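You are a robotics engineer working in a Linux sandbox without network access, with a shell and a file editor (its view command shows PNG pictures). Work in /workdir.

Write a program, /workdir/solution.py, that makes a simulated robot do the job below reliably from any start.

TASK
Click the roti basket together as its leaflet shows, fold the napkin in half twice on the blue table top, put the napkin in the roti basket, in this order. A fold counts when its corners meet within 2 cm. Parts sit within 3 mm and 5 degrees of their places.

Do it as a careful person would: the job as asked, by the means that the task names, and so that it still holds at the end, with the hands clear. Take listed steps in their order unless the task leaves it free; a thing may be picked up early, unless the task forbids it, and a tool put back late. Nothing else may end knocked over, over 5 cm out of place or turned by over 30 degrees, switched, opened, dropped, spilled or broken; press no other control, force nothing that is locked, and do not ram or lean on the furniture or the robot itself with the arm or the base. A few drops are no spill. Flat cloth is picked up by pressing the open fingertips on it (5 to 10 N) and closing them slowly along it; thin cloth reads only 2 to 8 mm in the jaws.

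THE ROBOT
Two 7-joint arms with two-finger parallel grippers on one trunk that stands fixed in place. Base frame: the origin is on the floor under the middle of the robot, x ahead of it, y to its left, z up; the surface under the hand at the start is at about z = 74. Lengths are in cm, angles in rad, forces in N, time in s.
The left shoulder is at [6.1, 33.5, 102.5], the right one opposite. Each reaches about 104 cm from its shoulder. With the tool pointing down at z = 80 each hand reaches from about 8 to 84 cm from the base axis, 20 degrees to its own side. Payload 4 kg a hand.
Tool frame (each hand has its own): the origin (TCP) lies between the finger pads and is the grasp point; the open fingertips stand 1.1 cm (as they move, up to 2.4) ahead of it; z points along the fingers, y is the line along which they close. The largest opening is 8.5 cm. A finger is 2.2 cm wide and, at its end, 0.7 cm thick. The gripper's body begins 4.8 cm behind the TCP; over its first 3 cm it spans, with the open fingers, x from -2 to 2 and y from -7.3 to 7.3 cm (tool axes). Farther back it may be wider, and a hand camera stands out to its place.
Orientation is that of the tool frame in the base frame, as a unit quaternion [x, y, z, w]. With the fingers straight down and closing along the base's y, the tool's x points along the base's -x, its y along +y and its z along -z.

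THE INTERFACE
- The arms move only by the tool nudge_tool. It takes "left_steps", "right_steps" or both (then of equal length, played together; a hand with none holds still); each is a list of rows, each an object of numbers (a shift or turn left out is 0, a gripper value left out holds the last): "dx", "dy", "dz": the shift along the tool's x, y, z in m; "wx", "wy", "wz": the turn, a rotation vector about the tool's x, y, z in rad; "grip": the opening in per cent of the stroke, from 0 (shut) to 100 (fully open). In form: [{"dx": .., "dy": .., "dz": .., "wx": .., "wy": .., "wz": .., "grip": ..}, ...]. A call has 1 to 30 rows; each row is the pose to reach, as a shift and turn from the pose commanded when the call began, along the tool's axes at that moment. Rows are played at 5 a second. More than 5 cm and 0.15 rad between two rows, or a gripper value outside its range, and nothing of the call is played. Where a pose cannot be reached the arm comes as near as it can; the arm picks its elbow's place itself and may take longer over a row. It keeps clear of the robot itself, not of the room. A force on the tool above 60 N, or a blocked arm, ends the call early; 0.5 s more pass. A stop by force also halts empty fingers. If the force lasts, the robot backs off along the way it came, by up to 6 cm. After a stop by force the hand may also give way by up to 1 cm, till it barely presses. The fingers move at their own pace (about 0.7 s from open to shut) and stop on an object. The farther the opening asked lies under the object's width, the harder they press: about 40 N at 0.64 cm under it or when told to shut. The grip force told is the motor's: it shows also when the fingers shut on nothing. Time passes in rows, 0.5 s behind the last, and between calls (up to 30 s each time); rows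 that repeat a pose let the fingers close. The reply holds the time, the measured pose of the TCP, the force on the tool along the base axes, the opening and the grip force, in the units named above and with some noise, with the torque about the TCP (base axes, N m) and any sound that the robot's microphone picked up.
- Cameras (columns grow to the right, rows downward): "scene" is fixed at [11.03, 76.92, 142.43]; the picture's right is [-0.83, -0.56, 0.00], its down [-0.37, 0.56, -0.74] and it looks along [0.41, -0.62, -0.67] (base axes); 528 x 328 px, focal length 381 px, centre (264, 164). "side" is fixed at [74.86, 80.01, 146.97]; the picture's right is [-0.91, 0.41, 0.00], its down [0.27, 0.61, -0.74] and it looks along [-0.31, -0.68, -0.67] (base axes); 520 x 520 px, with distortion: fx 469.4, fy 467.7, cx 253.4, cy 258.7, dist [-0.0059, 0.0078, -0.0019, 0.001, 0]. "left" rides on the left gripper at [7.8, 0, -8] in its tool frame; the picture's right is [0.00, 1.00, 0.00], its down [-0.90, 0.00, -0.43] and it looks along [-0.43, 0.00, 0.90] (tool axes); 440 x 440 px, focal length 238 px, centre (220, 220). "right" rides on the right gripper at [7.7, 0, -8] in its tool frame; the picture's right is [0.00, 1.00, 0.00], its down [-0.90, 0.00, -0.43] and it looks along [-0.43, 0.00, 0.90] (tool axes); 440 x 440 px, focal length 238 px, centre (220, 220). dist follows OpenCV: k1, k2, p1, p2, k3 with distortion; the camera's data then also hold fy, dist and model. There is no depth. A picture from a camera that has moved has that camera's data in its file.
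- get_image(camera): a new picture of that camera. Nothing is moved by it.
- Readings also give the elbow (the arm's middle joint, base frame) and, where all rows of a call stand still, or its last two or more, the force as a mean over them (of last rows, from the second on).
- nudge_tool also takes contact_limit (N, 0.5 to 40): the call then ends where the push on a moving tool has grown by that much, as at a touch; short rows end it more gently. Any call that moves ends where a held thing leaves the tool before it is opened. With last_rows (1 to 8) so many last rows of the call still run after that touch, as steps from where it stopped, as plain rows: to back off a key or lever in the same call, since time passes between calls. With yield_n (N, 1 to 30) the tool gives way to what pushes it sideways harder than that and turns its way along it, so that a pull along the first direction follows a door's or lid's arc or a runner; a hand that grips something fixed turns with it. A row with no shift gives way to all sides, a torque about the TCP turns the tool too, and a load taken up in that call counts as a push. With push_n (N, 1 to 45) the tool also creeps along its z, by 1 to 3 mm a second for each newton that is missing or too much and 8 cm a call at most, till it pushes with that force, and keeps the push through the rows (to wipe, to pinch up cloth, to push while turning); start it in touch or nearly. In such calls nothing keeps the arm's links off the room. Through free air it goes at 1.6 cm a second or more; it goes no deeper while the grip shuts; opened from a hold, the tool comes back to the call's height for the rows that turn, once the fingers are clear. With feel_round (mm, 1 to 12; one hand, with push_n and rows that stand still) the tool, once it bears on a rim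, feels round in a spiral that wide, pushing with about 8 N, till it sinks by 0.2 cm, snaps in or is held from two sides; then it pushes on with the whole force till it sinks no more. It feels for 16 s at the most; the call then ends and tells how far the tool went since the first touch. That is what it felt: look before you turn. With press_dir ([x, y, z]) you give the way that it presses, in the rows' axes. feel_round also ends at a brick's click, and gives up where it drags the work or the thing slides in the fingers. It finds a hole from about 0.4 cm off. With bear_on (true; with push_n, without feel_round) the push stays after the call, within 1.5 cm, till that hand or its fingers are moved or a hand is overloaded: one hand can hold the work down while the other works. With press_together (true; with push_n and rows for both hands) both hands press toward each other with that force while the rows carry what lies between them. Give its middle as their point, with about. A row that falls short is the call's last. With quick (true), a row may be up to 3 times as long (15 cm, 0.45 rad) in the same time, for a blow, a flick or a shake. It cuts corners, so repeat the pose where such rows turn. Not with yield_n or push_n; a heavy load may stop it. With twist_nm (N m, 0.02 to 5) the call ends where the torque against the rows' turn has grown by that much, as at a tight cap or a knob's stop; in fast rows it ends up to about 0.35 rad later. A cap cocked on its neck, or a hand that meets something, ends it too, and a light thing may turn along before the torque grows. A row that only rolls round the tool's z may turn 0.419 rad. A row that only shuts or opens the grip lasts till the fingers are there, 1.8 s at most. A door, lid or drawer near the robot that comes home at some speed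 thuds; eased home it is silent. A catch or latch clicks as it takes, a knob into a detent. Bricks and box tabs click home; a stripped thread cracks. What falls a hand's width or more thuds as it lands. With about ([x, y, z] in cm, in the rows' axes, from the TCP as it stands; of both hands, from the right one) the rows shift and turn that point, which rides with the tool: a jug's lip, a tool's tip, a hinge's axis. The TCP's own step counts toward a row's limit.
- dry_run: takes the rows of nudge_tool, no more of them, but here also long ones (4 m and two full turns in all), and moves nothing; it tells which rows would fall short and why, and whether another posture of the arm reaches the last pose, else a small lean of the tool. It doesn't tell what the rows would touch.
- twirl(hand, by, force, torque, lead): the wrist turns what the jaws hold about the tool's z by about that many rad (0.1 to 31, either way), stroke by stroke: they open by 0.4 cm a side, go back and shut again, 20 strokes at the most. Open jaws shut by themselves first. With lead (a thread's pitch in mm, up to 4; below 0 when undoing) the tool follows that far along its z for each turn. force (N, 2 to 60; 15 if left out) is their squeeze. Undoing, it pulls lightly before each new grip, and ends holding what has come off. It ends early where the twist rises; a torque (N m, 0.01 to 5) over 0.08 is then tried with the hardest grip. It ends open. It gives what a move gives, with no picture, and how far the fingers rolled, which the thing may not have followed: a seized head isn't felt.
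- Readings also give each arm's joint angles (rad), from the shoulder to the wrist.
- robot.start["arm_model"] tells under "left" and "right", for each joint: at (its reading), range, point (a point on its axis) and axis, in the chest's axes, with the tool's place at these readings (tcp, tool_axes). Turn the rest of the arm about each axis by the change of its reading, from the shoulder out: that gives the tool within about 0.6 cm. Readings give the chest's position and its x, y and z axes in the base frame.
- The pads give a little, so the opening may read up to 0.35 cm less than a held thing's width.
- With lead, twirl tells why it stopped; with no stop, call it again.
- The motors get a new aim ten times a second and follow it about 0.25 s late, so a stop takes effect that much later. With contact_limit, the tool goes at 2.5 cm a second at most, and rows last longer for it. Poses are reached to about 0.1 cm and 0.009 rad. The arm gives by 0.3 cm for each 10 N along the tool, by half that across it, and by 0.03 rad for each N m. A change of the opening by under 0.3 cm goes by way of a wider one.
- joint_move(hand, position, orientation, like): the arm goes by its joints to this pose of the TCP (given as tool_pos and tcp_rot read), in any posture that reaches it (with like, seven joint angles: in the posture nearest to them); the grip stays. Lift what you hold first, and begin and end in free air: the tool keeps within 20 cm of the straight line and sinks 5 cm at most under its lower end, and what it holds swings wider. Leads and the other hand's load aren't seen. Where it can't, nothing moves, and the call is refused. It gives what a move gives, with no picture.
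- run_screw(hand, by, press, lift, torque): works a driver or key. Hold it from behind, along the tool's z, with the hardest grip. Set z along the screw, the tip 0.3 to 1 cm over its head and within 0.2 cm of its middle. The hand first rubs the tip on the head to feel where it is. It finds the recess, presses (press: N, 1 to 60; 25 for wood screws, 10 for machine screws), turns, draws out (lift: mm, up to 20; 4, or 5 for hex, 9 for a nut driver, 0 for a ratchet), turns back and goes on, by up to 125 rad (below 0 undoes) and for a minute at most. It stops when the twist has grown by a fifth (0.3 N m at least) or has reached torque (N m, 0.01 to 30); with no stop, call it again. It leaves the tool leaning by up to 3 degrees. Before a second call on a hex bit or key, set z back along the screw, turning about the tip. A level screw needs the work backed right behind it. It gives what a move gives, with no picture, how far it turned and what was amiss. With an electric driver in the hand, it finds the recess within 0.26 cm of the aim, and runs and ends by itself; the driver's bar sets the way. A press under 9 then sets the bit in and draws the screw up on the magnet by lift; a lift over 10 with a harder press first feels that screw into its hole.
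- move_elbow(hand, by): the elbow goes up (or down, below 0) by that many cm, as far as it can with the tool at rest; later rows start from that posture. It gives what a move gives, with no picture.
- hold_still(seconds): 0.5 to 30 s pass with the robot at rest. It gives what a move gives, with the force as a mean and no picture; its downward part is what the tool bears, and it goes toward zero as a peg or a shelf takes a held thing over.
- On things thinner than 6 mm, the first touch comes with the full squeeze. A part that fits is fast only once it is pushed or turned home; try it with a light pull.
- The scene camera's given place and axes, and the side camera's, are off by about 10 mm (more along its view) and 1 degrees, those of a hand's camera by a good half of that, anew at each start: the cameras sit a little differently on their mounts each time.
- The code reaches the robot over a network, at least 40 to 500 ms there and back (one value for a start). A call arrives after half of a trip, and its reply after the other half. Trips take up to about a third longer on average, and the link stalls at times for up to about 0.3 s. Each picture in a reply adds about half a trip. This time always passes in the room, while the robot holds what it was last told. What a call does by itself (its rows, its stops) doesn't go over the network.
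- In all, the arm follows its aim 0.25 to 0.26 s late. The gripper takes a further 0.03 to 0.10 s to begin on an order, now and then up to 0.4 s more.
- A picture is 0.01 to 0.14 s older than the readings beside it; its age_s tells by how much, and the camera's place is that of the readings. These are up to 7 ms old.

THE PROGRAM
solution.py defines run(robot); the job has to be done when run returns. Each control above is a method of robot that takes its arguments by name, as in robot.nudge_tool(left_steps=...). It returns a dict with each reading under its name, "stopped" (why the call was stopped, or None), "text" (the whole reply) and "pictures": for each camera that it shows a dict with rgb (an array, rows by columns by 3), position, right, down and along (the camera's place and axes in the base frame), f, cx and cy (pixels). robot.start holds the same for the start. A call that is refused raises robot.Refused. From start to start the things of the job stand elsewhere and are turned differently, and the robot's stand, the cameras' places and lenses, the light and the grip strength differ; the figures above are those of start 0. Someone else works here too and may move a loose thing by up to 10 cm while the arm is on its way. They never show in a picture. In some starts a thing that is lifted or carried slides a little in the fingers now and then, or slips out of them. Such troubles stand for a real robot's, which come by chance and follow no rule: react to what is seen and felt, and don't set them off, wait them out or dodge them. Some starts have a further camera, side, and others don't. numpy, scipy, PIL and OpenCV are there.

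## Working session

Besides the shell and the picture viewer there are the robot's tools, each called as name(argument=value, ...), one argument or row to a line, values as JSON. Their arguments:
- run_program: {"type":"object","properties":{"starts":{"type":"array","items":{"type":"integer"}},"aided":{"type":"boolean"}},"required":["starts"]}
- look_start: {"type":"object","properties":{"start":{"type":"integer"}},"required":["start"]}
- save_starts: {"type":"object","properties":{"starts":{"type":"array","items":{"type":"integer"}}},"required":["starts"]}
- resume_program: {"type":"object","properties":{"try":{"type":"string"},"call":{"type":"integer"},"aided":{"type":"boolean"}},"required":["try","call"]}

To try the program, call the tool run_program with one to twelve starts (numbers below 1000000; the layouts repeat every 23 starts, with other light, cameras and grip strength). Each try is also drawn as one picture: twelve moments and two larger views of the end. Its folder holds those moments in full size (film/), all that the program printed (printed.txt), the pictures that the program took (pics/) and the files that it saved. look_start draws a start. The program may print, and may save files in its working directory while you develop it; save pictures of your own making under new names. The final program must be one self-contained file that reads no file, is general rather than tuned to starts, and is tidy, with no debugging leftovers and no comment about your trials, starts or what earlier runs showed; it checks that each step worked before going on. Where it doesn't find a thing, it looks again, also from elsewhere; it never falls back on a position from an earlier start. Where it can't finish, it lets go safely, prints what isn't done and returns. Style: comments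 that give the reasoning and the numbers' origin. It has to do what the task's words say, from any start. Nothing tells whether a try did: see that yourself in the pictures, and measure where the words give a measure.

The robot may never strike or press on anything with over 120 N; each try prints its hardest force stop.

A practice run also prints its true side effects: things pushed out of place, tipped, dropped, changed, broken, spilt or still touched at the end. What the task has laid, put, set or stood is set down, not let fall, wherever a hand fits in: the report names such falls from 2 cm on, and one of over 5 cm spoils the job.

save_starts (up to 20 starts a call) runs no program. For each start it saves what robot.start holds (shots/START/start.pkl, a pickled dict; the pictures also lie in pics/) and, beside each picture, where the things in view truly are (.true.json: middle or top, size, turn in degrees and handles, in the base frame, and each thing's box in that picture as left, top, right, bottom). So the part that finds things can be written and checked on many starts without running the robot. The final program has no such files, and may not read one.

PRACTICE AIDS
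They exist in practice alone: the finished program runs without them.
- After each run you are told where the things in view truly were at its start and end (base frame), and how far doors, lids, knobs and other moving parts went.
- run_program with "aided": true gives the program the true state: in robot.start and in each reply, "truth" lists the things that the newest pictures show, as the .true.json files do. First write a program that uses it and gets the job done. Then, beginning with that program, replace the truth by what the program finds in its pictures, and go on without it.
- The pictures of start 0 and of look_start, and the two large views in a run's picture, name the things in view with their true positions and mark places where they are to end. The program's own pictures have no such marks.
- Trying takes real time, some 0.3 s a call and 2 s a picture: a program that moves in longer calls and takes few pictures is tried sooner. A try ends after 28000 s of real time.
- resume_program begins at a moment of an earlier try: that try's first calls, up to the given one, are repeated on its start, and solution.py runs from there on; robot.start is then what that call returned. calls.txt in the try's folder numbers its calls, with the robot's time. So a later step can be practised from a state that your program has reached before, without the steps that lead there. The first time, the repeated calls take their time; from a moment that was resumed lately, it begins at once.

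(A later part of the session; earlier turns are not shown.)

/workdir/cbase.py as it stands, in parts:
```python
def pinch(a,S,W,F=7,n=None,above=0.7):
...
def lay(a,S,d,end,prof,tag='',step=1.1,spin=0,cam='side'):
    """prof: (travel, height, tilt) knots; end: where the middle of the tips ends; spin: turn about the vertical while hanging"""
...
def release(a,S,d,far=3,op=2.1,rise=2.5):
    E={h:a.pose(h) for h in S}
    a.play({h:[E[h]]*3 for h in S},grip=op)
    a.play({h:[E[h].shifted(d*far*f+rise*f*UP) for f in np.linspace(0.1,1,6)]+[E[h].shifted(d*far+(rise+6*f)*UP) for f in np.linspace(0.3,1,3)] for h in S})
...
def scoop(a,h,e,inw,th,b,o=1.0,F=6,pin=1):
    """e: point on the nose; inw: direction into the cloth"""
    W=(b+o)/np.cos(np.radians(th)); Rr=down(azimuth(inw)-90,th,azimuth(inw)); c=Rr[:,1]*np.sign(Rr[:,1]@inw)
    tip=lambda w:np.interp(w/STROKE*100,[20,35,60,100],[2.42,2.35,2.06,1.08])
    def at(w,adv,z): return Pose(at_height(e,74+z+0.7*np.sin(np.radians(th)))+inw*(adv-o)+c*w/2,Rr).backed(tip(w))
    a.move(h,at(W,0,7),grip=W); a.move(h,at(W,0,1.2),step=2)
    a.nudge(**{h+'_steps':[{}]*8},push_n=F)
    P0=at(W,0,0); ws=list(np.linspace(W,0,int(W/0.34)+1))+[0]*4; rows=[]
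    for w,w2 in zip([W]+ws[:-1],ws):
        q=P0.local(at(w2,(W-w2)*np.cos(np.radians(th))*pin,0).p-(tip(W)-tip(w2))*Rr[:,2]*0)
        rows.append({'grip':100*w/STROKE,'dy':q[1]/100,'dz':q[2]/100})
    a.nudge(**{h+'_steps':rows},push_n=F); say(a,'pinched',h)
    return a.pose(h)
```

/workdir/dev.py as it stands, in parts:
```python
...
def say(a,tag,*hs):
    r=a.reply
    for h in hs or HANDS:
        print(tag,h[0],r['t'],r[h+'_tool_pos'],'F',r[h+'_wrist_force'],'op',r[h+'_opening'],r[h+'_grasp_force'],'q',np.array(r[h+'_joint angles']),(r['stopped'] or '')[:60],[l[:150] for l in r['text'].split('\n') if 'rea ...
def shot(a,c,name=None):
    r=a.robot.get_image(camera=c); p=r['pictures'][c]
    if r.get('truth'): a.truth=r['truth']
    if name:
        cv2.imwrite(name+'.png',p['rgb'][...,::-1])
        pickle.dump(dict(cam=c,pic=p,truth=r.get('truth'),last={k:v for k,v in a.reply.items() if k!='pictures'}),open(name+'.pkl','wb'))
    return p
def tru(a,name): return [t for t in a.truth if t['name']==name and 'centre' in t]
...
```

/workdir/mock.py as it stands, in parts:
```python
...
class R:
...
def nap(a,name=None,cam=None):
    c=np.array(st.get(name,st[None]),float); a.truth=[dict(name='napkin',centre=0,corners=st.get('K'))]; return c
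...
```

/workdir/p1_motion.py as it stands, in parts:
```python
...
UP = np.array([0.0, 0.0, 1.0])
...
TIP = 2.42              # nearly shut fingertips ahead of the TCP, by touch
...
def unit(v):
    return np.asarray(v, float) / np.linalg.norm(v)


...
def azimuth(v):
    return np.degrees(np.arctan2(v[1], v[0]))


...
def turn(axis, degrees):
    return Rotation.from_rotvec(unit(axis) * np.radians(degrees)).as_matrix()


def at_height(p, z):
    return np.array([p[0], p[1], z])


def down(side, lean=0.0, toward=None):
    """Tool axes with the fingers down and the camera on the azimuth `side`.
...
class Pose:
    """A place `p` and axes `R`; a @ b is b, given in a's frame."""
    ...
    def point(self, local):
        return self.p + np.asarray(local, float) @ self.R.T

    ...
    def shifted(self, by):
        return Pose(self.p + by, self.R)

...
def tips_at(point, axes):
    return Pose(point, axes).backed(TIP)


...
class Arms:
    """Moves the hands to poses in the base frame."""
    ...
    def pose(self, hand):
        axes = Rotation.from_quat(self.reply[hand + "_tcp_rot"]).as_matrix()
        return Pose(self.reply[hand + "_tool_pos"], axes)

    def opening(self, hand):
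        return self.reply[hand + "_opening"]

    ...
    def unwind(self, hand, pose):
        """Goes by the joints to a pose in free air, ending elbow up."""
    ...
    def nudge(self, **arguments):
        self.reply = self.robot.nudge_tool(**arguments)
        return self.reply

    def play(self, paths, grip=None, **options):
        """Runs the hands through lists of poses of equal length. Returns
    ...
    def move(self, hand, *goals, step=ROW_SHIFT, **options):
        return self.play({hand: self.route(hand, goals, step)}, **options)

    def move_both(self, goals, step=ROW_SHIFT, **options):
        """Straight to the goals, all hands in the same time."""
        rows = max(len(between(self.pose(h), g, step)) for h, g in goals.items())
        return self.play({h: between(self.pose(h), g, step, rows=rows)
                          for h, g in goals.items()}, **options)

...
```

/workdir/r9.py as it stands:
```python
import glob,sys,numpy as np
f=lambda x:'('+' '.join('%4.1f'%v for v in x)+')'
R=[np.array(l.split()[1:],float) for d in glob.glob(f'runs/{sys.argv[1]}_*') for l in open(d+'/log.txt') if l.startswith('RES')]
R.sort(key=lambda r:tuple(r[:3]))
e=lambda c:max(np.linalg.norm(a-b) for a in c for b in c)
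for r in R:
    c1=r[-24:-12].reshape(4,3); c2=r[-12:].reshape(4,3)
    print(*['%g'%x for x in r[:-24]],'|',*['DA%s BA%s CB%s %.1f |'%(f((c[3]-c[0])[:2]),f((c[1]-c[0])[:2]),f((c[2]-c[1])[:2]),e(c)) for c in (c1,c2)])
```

View /workdir/v/a.png

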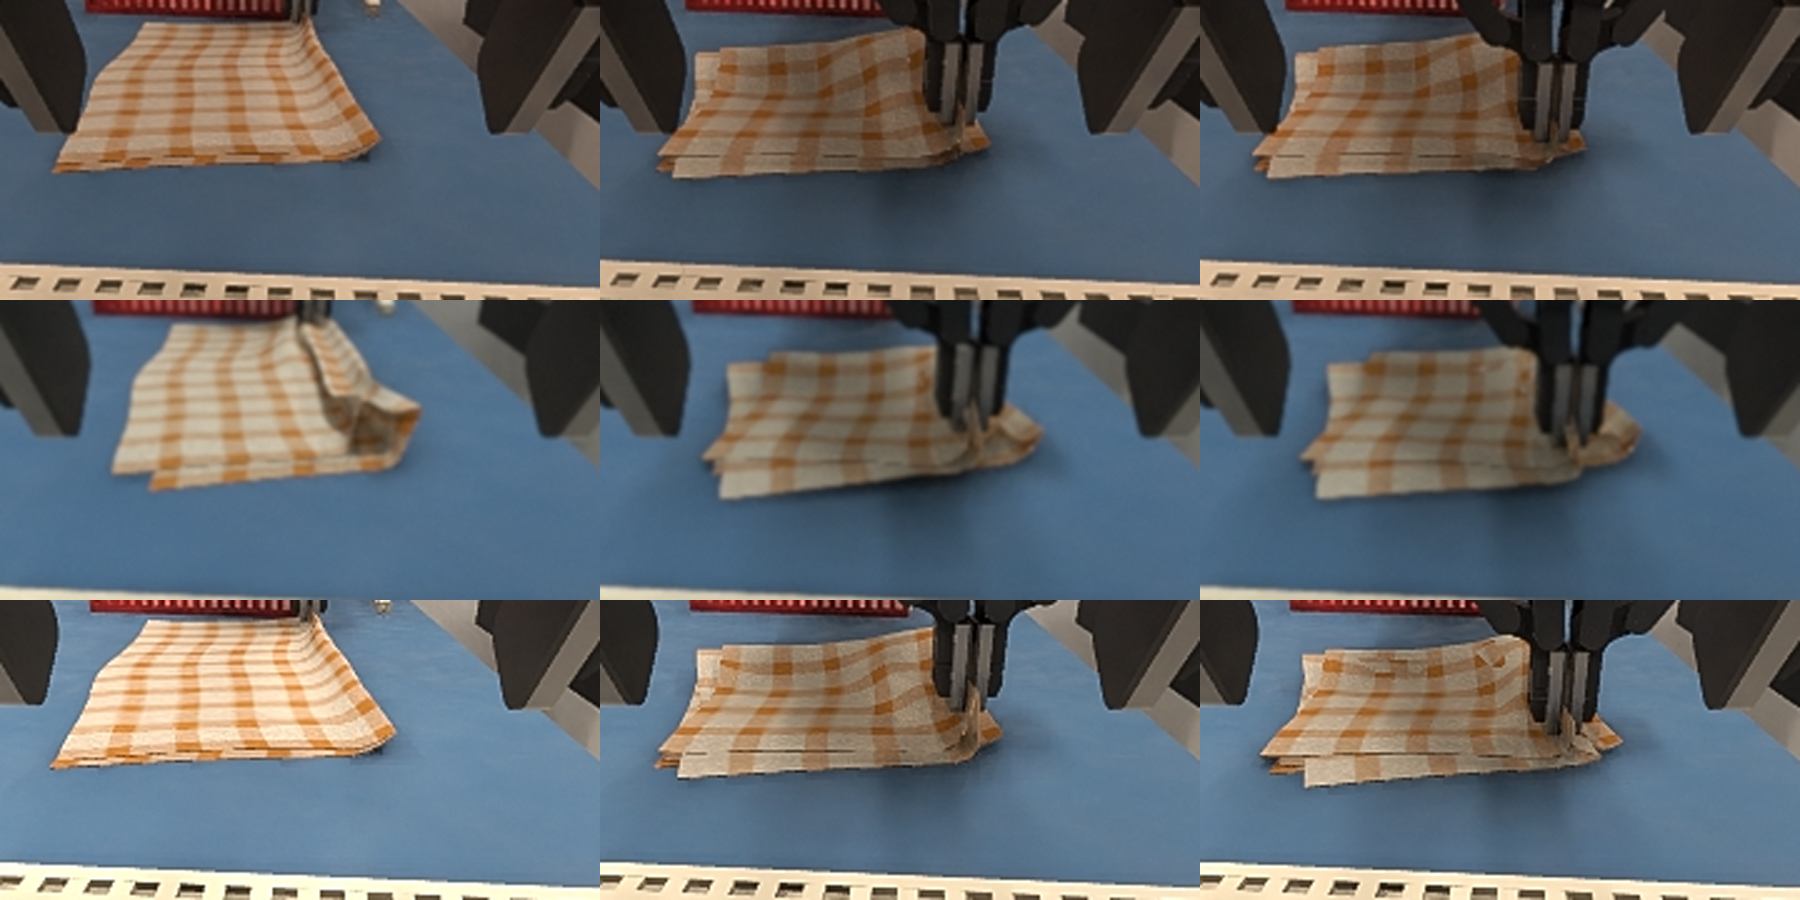

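```bash
cd /workdir && for s in 5 28 74; do grep -hE "^(f2|sq0|sr0|sq1|sr1) " runs/027_start$s/log.txt | cut -c1-100; echo; done; python - <<'E'
import cv2,numpy as np
rows=[]
for s in (5,28):
    r=[]
    for n in ('f2','sq0','sq1','sr1'):
        im=cv2.imread(f'runs/027_start{s}/{n}.png')
        r.append(cv2.resize(im[190:310,230:370],None,fx=3,fy=3,interpolation=cv2.INTER_CUBIC))
    rows.append(np.hstack(r))
cv2.imwrite('v/a.png',np.vstack(rows))
E
```

```text
f2 [[53.3, 19.2, 74.1], [53.6, 18.3, 74.4], [52.2, 19.9, 74.1], [52.6, 18.9, 74.2]] 76.4 0.27 d [0.7
sq0 [[53.4, 18.3, 74.2], [53.5, 18.1, 75.7], [52.4, 18.3, 74.1], [52.7, 18.2, 74.2]] 76.4 0.27 d [0.
sr0 [[53.4, 18.9, 74.1], [53.6, 18.3, 74.5], [52.2, 19.8, 74.1], [52.6, 18.8, 74.2]] 76.4 0.27 d [0.
sq1 [[53.5, 17.8, 74.1], [53.4, 18.0, 75.8], [52.5, 17.9, 74.1], [52.7, 17.9, 74.2]] 76.4 0.27 d [0.
sr1 [[53.3, 18.9, 74.1], [53.7, 18.3, 74.6], [52.3, 19.8, 74.1], [52.6, 18.8, 74.2]] 76.4 0.27 d [0.

f2 [[53.6, 19.1, 74.1], [53.5, 18.7, 74.4], [52.5, 20.3, 74.1], [53.3, 18.6, 74.2]] 77.3 0.27 d [0.5
sq0 [[53.6, 18.2, 74.1], [53.4, 18.2, 75.7], [52.6, 18.2, 74.1], [53.4, 18.2, 74.2]] 77.3 0.26 d [0.
sr0 [[53.7, 18.8, 74.1], [53.5, 18.6, 74.6], [52.5, 20.0, 74.1], [53.4, 18.5, 74.2]] 77.3 0.27 d [0.
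sq1 [[53.7, 17.8, 74.1], [53.4, 17.9, 75.7], [52.7, 17.9, 74.1], [53.5, 17.9, 74.2]] 77.3 0.26 d [0.
sr1 [[53.8, 18.4, 74.1], [53.6, 18.2, 74.7], [52.7, 19.7, 74.1], [53.5, 18.2, 74.2]] 77.3 0.27 d [0.

f2 [[53.4, 19.0, 74.1], [53.9, 18.1, 74.5], [52.7, 19.7, 74.1], [52.8, 18.7, 74.2]] 76.3 0.27 d [0.6
sq0 [[53.5, 18.7, 74.2], [53.8, 17.9, 75.5], [52.7, 18.7, 74.1], [52.8, 18.6, 74.2]] 76.3 0.27 d [0.
sr0 [[53.4, 18.9, 74.1], [53.9, 18.1, 74.6], [52.7, 19.6, 74.1], [52.8, 18.7, 74.2]] 76.3 0.27 d [0.
sq1 [[53.5, 18.1, 74.1], [53.8, 17.9, 75.7], [52.9, 18.2, 74.1], [52.9, 18.1, 74.2]] 76.3 0.27 d [0.
sr1 [[53.5, 18.7, 74.1], [54.0, 18.1, 74.5], [52.7, 19.6, 74.1], [52.8, 18.6, 74.2]] 76.3 0.27 d [0.
```

View /workdir/v/a.png

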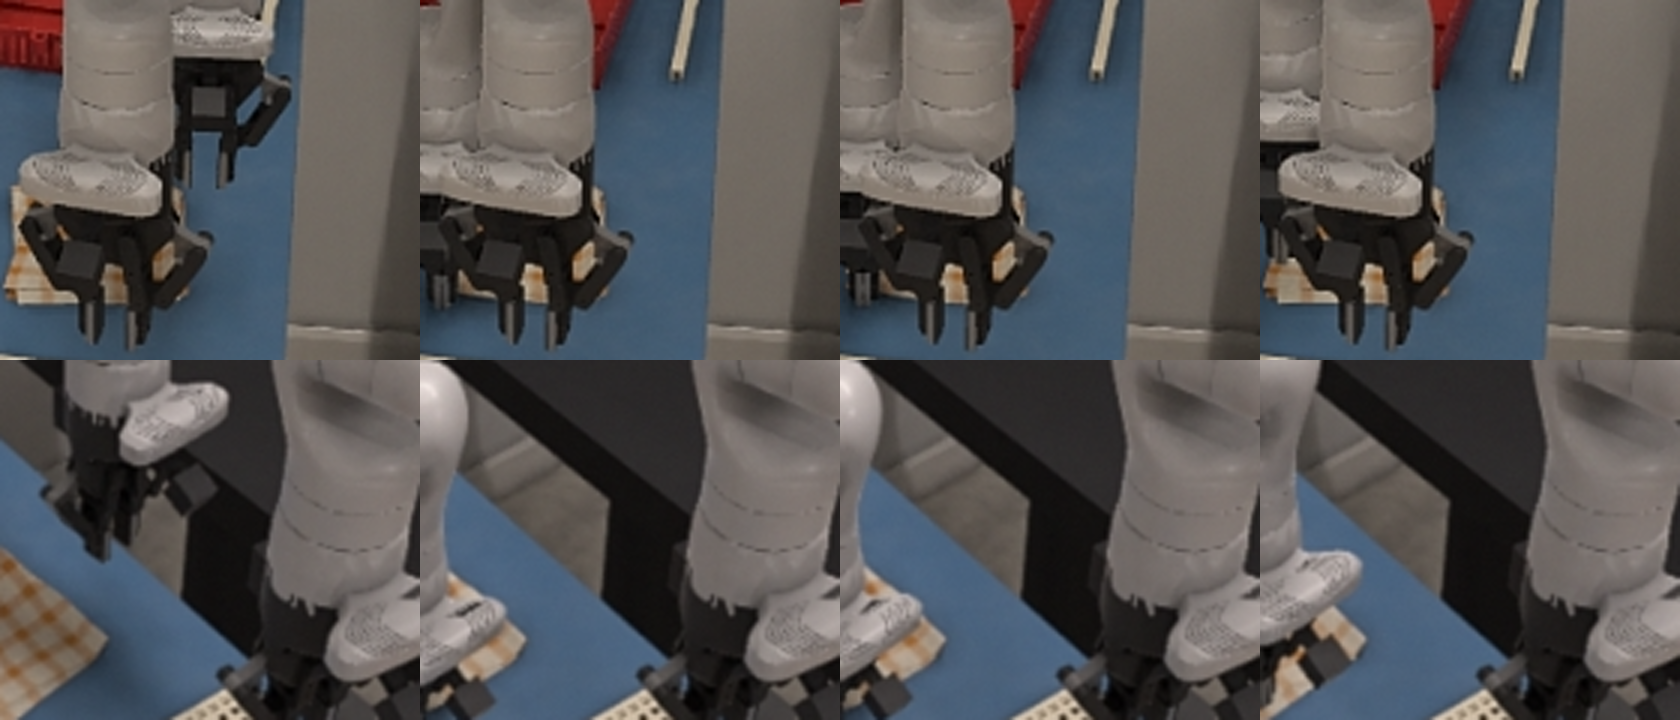

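```bash
cd /workdir && python r9.py 025 | grep -E "^1[0-9][0-9]"; grep -hE "^(f2b|pin3|rim3|laid3|f3) " runs/025_start97/log.txt | cut -c1-110; grep -h "^K" runs/025_start97/log.txt
```

```text
100.3 7 1.15 | DA(-0.8 -0.3) BA(-0.8  0.7) CB(-1.8  1.6) 3.5 | DA(-1.0 -0.4) BA(-1.3 -0.3) CB(-1.3  1.6) 2.9 |
100.3 9 0.41 | DA(-0.7 -0.3) BA(-2.4  1.1) CB(-1.5  1.2) 4.5 | DA(-0.7 -0.7) BA(-2.9 -0.5) CB(-0.5  1.6) 3.6 |
100.45 7 0.28 | DA(-1.0 -0.3) BA(-5.4 -1.0) CB(-1.2  0.7) 6.6 | DA(-1.2 -0.5) BA(-4.4 -0.5) CB(-1.7  1.3) 6.2 |
100.45 9 0.31 | DA(-1.0 -0.3) BA( 0.4 -0.3) CB(-1.6  1.5) 2.2 | DA(-0.3 -3.1) BA( 0.8 -3.2) CB(-1.2  1.5) 3.4 |
112.3 7 0.29 | DA(-1.1 -0.2) BA(-6.9  2.3) CB(-1.7  0.9) 9.2 | DA(-1.2 -0.9) BA(-6.6  1.6) CB(-1.1  1.1) 8.2 |
112.3 9 0.85 | DA(-1.1 -0.2) BA(-8.9  0.0) CB(-0.7  0.5) 9.6 | DA(-1.4  0.6) BA(-7.4  1.1) CB(-1.4  1.1) 9.1 |
112.45 7 0.87 | DA(-0.9 -0.3) BA(-0.5  0.6) CB(-1.6  1.1) 2.7 | DA(-1.1  0.2) BA(-1.9 -0.2) CB(-0.5  1.5) 2.7 |
112.45 9 1.04 | DA(-0.9 -0.2) BA(-0.1  0.8) CB(-1.0  1.2) 2.3 | DA(-1.0 -0.2) BA( 0.3 -1.0) CB(-0.8  1.4) 1.6 |
130.3 7 1.16 | DA(-0.8 -0.4) BA( 0.0  0.2) CB(-1.6  1.4) 2.3 | DA(-0.9  0.0) BA(-0.9 -0.7) CB(-1.0  1.9) 2.2 |
130.3 9 0.37 | DA(-0.8 -0.4) BA( 1.7 -1.7) CB(-1.4  1.5) 2.8 | DA(-1.0 -0.7) BA( 0.2 -2.7) CB(-1.0  1.7) 2.8 |
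130.45 7 0.32 | DA(-1.8 -0.1) BA(-4.1  1.5) CB(-1.9  0.9) 6.5 | DA(-1.7 -0.2) BA(-2.6  1.6) CB(-1.5  1.6) 5.2 |
130.45 9 0.28 | DA(-1.2 -0.2) BA(-1.0  1.0) CB(-0.5  0.6) 2.2 | DA(-1.1  0.3) BA(-0.7 -2.0) CB(-1.0  2.7) 2.9 |
f2b [[50.7, 20.1, 74.1], [50.2, 20.7, 74.4], [48.6, 21.8, 74.1], [49.8, 19.8, 74.2]] 77.2 0.28 d [0.95 1.96 0.
pin3 [[51.0, 23.0, 74.1], [50.6, 23.1, 74.4], [49.1, 24.5, 74.1], [50.0, 22.8, 74.2]] 77.3 0.26 d [1.02 2.07 0
rim3 [[60.7, -6.2, 74.1], [59.7, -7.0, 74.4], [58.8, -5.1, 74.2], [59.7, -6.1, 74.2]] 83.1 0.19 d [1.01 2.11 1
laid3 [[59.2, -21.8, 74.5], [57.2, -21.9, 74.9], [56.8, -20.5, 74.6], [58.0, -21.5, 74.6]] 78.5 0.23 d [1.24 1
f3 [[59.2, -21.7, 74.5], [57.3, -21.9, 74.9], [56.8, -20.4, 74.6], [58.1, -21.5, 74.6]] 77.5 0.26 d [1.12 1.61
K [[36.6, 17.6, 76.7], [39.4, 3.1, 74.5], [54.0, 7.1, 74.1], [48.6, 21.8, 74.1]] 1.834234996222695
```

```bash
cd /workdir && python - <<'E'
import json,glob,numpy as np,pickle
for s in range(23):
    T={}
    for f in sorted(glob.glob(f'shots/{s}/pics/*.true.json')):
        J=json.load(open(f)); J=J if isinstance(J,list) else J.get('things',J)
        for t in J:
            c=t.get('centre') or t.get('top'); key=(t['name'],tuple(np.round(c,0)))
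            T[key]=t
    o=lambda n:' '.join('(%2.0f,%3.0f,%4.0f)'%((t.get('centre') or t.get('top'))[0],(t.get('centre') or t.get('top'))[1],t.get('yaw',t.get('turn_deg',t.get('yaw_deg',0)))) for k,t in T.items() if k[0]==n and ('centre' in t or n=='blue table top'))
    st=pickle.load(open(f'shots/{s}/start.pkl','rb'))
    print('%2d'%s,'T',o('blue table top')[:7],'N',o('napkin')[:7],'B',o('roti basket'),'G',o('steam grid'),'H',o('basket handle')[:7],o('basket handle')[14:21],'R',o('rim trim'),'L',o('roti basket leaflet')[:7],'side' in st['pictures'])
print(t)
E
```

```text
 0 T (70, -7 N (58, -3 B (58,-38, -93) G (49, 22,  91) (49, 42, 159) H (68, 34 (68, 27 R (44,-30, -89) (75,-32, -77) L (86,  4 True
 1 T (70,-17 N (64,-13 B (56,-46, -86) G (56,  8, -94) (49, 30,-136) H (68, 24 (68, 17 R (39,-46,-111) (78,-49, 145) L  True
 2 T (70, -7 N (56,  2 B (56,-34,  85) G (49, 19, -91) (50, 39,  68) H (68, 34 (68, 27 R (41,-26, -97) (86,-35,-177) L  True
 3 T (75,  3 N (63,  7 B (63,-31,-106) G (55, 31,  95) (51, 54, 153) H (73, 44 (73, 37 R (45,-14, -97) (82,-18, -76) L  True
 4 T (65,-12 N (53, -8 B (50,-39, -90) G (46, 17, -70) (45, 33,  93) H (63, 29 (63, 22 R (36,-37,  87) (67,-33, -75) L (86, -7 True
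 5 T (65,  3 N (53,  7 B (50,-26, -97) G (44, 33, -93) (46, 51, 115) H (63, 44 (63, 37 R (34,-26, -94) (73,-18,  63) L (83, 14 True
 6 T (75,  3 N (67,  5 B (63,-21, -89) G (53, 30, -79) (57, 48,-105) H (73, 44 (73, 37 R (47,-30,-109) (79,-23, 103) L  True
 7 T (70, -7 N (54, -6 B (56,-38, -85) G (48, 22, -60) (48, 44,  41) H (68, 34 (68, 27 R (40,-30, -91) (87,-27, -20) L  True
 8 T (70, -7 N (56, -6 B (55,-38, -90) G (52, 19, -90) (46, 36,  -9) H (68, 34 (68, 27 R (40,-35,  95) (81,-36,  75) L (87, -4 True
 9 T (75,-12 N (63, -8 B (66,-40, -69) G (56, 14, -90) (57, 33, -33) H (73, 29 (73, 22 R (46,-37, -79) (81,-12,  81) L  True
10 T (60, -7 N (48, -3 B (48,-32,  89) G (38, 24,  72) (42, 43,-140) H (58, 34 (58, 27 R (30,-37, 109) (64,-39,  78) L (76, -3 True
11 T (70,-17 N (57,-10 B (56,-42, -90) G (50, 17, -67) (48, 34, 103) H (68, 24 (68, 17 R (40,-43, 113) (78,-40,-149) L (90,-10 True
12 T (65,-12 N (53, -8 B (46,-38, -88) G (45, 22, -89) (47, 40,  30) H (63, 29 (63, 22 R (32,-18, -92) (73,-47,  46) L (84,-14 True
13 T (75,-17 N (63,-13 B (62,-43, -90) G (54, 13,  65) (60, 35, -88) H (73, 24 (73, 17 R (44,-44, -81) (86,-35, -85) L  True
14 T (70, -7 N (58, -3 B (55,-38, -91) G (50, 18, -91) (45, 42, 164) H (68, 34 (68, 27 R (40,-38,  99) (77,-38, 167) L  True
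15 T (65, -7 N (53, -1 B (50,-38,  80) G (42, 24, -92) (54, 43,  76) H (63, 34 (63, 27 R (34,-39, -83) (69,-34, 103) L  True
16 T (70, -7 N (54, -3 B (56,-35, -90) G (50, 22, -84) (51, 41,-135) H (68, 34 (68, 27 R (43,-43,  87) (85,-36, -23) L  True
17 T (75,-12 N (63, -8 B (63,-40, -89) G (53, 17,  87) (53, 37,  21) H (73, 29 (73, 22 R (48,-40, -76) (86,-35, 163) L  True
18 T (60,-12 N (48, -8 B (50,-45,  -8) G (56, 14,  91) (39, 33, -67) H (58, 29 (58, 22 R (32,-39,  79) (69,-44, -96) L (81, -6 True
19 T (70,-12 N (58, -8 B (57,-41, -91) G (47, 16, -97) (53, 35,  16) H (68, 29 (68, 22 R (43,-37, -90) (59,-26,  -7) L (86, -3 True
20 T (60, -2 N (48,  2 B (46,-36, -83) G (39, 26, -77) (38, 42, -80) H (58, 39 (58, 32 R (34,-16,  13) (71,-30,  99) L (81,  3 True
21 T (60,-12 N (48, -8 B (48,-52, -73) G (40, 17,-109) (43, 38,-151) H (58, 29 (58, 22 R (47,-27,  14) (70,-35,  82) L (78, -2 True
22 T (70, -7 N (58, -3 B (57,-36, -94) G (52, 24,  79) (48, 40,  75) H (68, 34 (68, 27 R (41,-35,-104) (84,-36,  53) L (91, -2 True
{'name': 'roti basket leaflet', 'centre': [91.2, -1.8, 87.3], 'size': [42.0, 19.3, 26.5], 'yaw': -87.0, 'tilt': 0, 'foot_top_z': [74.0, 100.5], 'box': [29, 34, 233, 245]}
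```

View /workdir/start0/pics/000_scene.png

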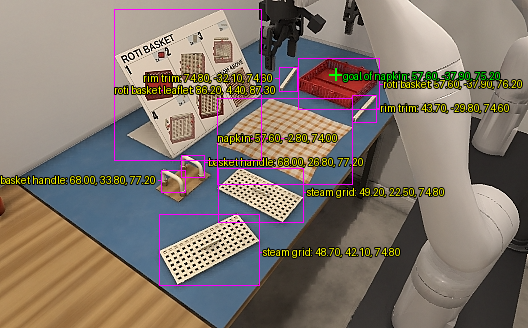

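```bash
cd /workdir && sed -i 's/Rr=down(azimuth(inw)-90,th,azimuth(inw))/Rr=down(wrap(azimuth(inw)-90,180),th,azimuth(inw))/' cbase.py && cat > c12.py <<'E'
def main(robot,k):
    a=Arms(robot); h,g='left','right'; sg=-1
    O=np.array([43,5,74.]); W=4.2; ins=(1.5,2.2,1.2,3)[k//3]
    a.unwind('left',Pose([48,24,92],down(60))); a.unwind('right',Pose([48,-12,92],down(-60)))
    A,B,C,D=nap(a)
    ml,mr=(A+D)/2,(B+C)/2; u=unit(at_height(ml-mr,0)); yaw=azimuth(u); d=np.cross(UP,u)
    S={'left':tips_at(ml-ins*u,down(yaw)),'right':tips_at(mr+1.5*u,down(yaw+180))}; O=O+u*(1.5-ins)/2
    a.move_both({h:S[h].shifted(5*UP) for h in S},grip=W)
    pinch(a,S,W,n=12)
    lay(a,S,d,O,[(0,17,0),(21,0.6,0)]); release(a,[g],d); O=O-u*(1.5-ins)/2
    a.move(g,Pose([42,-36,94],down(-80))); c1=nap(a,'f1')
    R0=S[h].R; r=np.linalg.norm(ml-mr)/2-ins
    def at(t,z): return tips_at(O+turn(UP,sg*t)@(-u*sg)*(np.sqrt(r*r-max(0,z-1.6)**2))+z*UP,turn(UP,sg*t)@R0)
    def go(*K,n=6): a.play({h:[at(*(np.array(k0)+f*(np.array(k1)-k0))) for k0,k1 in zip(K,K[1:]) for f in np.linspace(0,1,2+int(max(abs(k1[0]-k0[0])/n,abs(k1[1]-k0[1])/(n/4))))[1:]]})
    E=(180,1.6); CONE=[(0,0.7),(15,4),(45,6),(135,6),(165,4),E]
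    go(*CONE); c2=nap(a,'a0'); print('RES',0,k%3,ins,k,*c1.ravel(),*c2.ravel())
    M=at(*E).point([0,0,TIP]); R=at(*E).R
    T=lambda s,z,t=0,w=0:tips_at(at_height(M,74+z)+d*s+w*u,turn(np.cross(UP,-d),-t)@R)
    if k%3==0:
        a.move(h,T(0.2,1.8,50),step=1); say(a,'tilt',h); print(a.pose(h).R[:,2]); c3=nap(a,'a1'); print('RES',1,k%3,ins,k,*c2.ravel(),*c3.ravel())
        a.move(h,T(0.2,1.8,50),T(0.2,1.8,50),grip=1.2); a.move(h,T(3.2,2.2,50),T(5,5,45),T(3,10,0),step=0.8)
    elif k%3==1:
        a.move(h,T(0,1.6),T(0,1.6),grip=1.0); a.move(h,T(0.5,1.2),T(4.5,0.9),T(5,5),step=0.5)
    else:
        a.move(h,T(1,2.2),step=0.5); a.move(h,T(1,2.2),T(1,2.2),grip=2.1); a.move(h,T(3,3.5),T(3,8),step=0.8)
    c3=nap(a,'f2'); print('RES',2,k%3,ins,k,*c2.ravel(),*c3.ravel())
    for rep,w in enumerate((0,9)):
        a.move(h,T(-1,5,0,w),grip=0); a.move(h,T(-0.5,2.5,0,w),T(1.2,1.0,0,w),step=0.6); a.nudge(left_steps=[{}]*8,push_n=3)
        a.move(h,T(1.2,6,0,w),step=1.5); c4=nap(a,f'pr{rep}'); print('RES',3+rep,k%3,ins,k,*c3.ravel(),*c4.ravel()); c3=c4
    a.move(h,Pose(O-d*6+12*UP,down(0)))
    K=np.array(tru(a,'napkin')[0]['corners']); nose=np.sort((K-O)@u)[2:].mean(); print('K',K.tolist(),nose)
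    P=scoop(a,h,O-d*5.5+nose*u,-u,12,(4.5,3.2)[k%2]); op=a.opening(h); c4=nap(a,'pin3'); t0=P.point([0,0,TIP])
    Q=lambda s,z,th:tips_at(at_height(t0,74+z)+s*u,down(yaw-90,th,yaw+180))
    a.move(h,Q(2,3,12),Q(8,7,12),Q(12,7,6),Q(16,5,0),Q(20,1.5,0),step=1.2); c4=nap(a,'laid3')
    a.move(h,Q(20,1.5,0),Q(20,1.5,0),grip=2.5); a.move(h,Q(21,4,0),Q(21,12,0),step=1); c4=nap(a,'f3'); shot(a,h,'f3r')
    print('RES',5,k%2,ins,op,*c3.ravel(),*c4.ravel())
E
cat p1_motion.py dev.py cbase.py c12.py > solution.py
N="{None:[[36.2,22.2,74],[37.6,-8,74],[68,-7.3,74],[66.6,23,74]],'K':[[41,5,74],[56,5,74],[56,-9,74],[41,-9,74]]}"; python mock.py 5 0 "$N" | grep -v RES
```

```text
[ 0.77  0.04 -0.64]
K [[41, 5, 74], [56, 5, 74], [56, -9, 74], [41, -9, 74]] -0.25427328240012126
```

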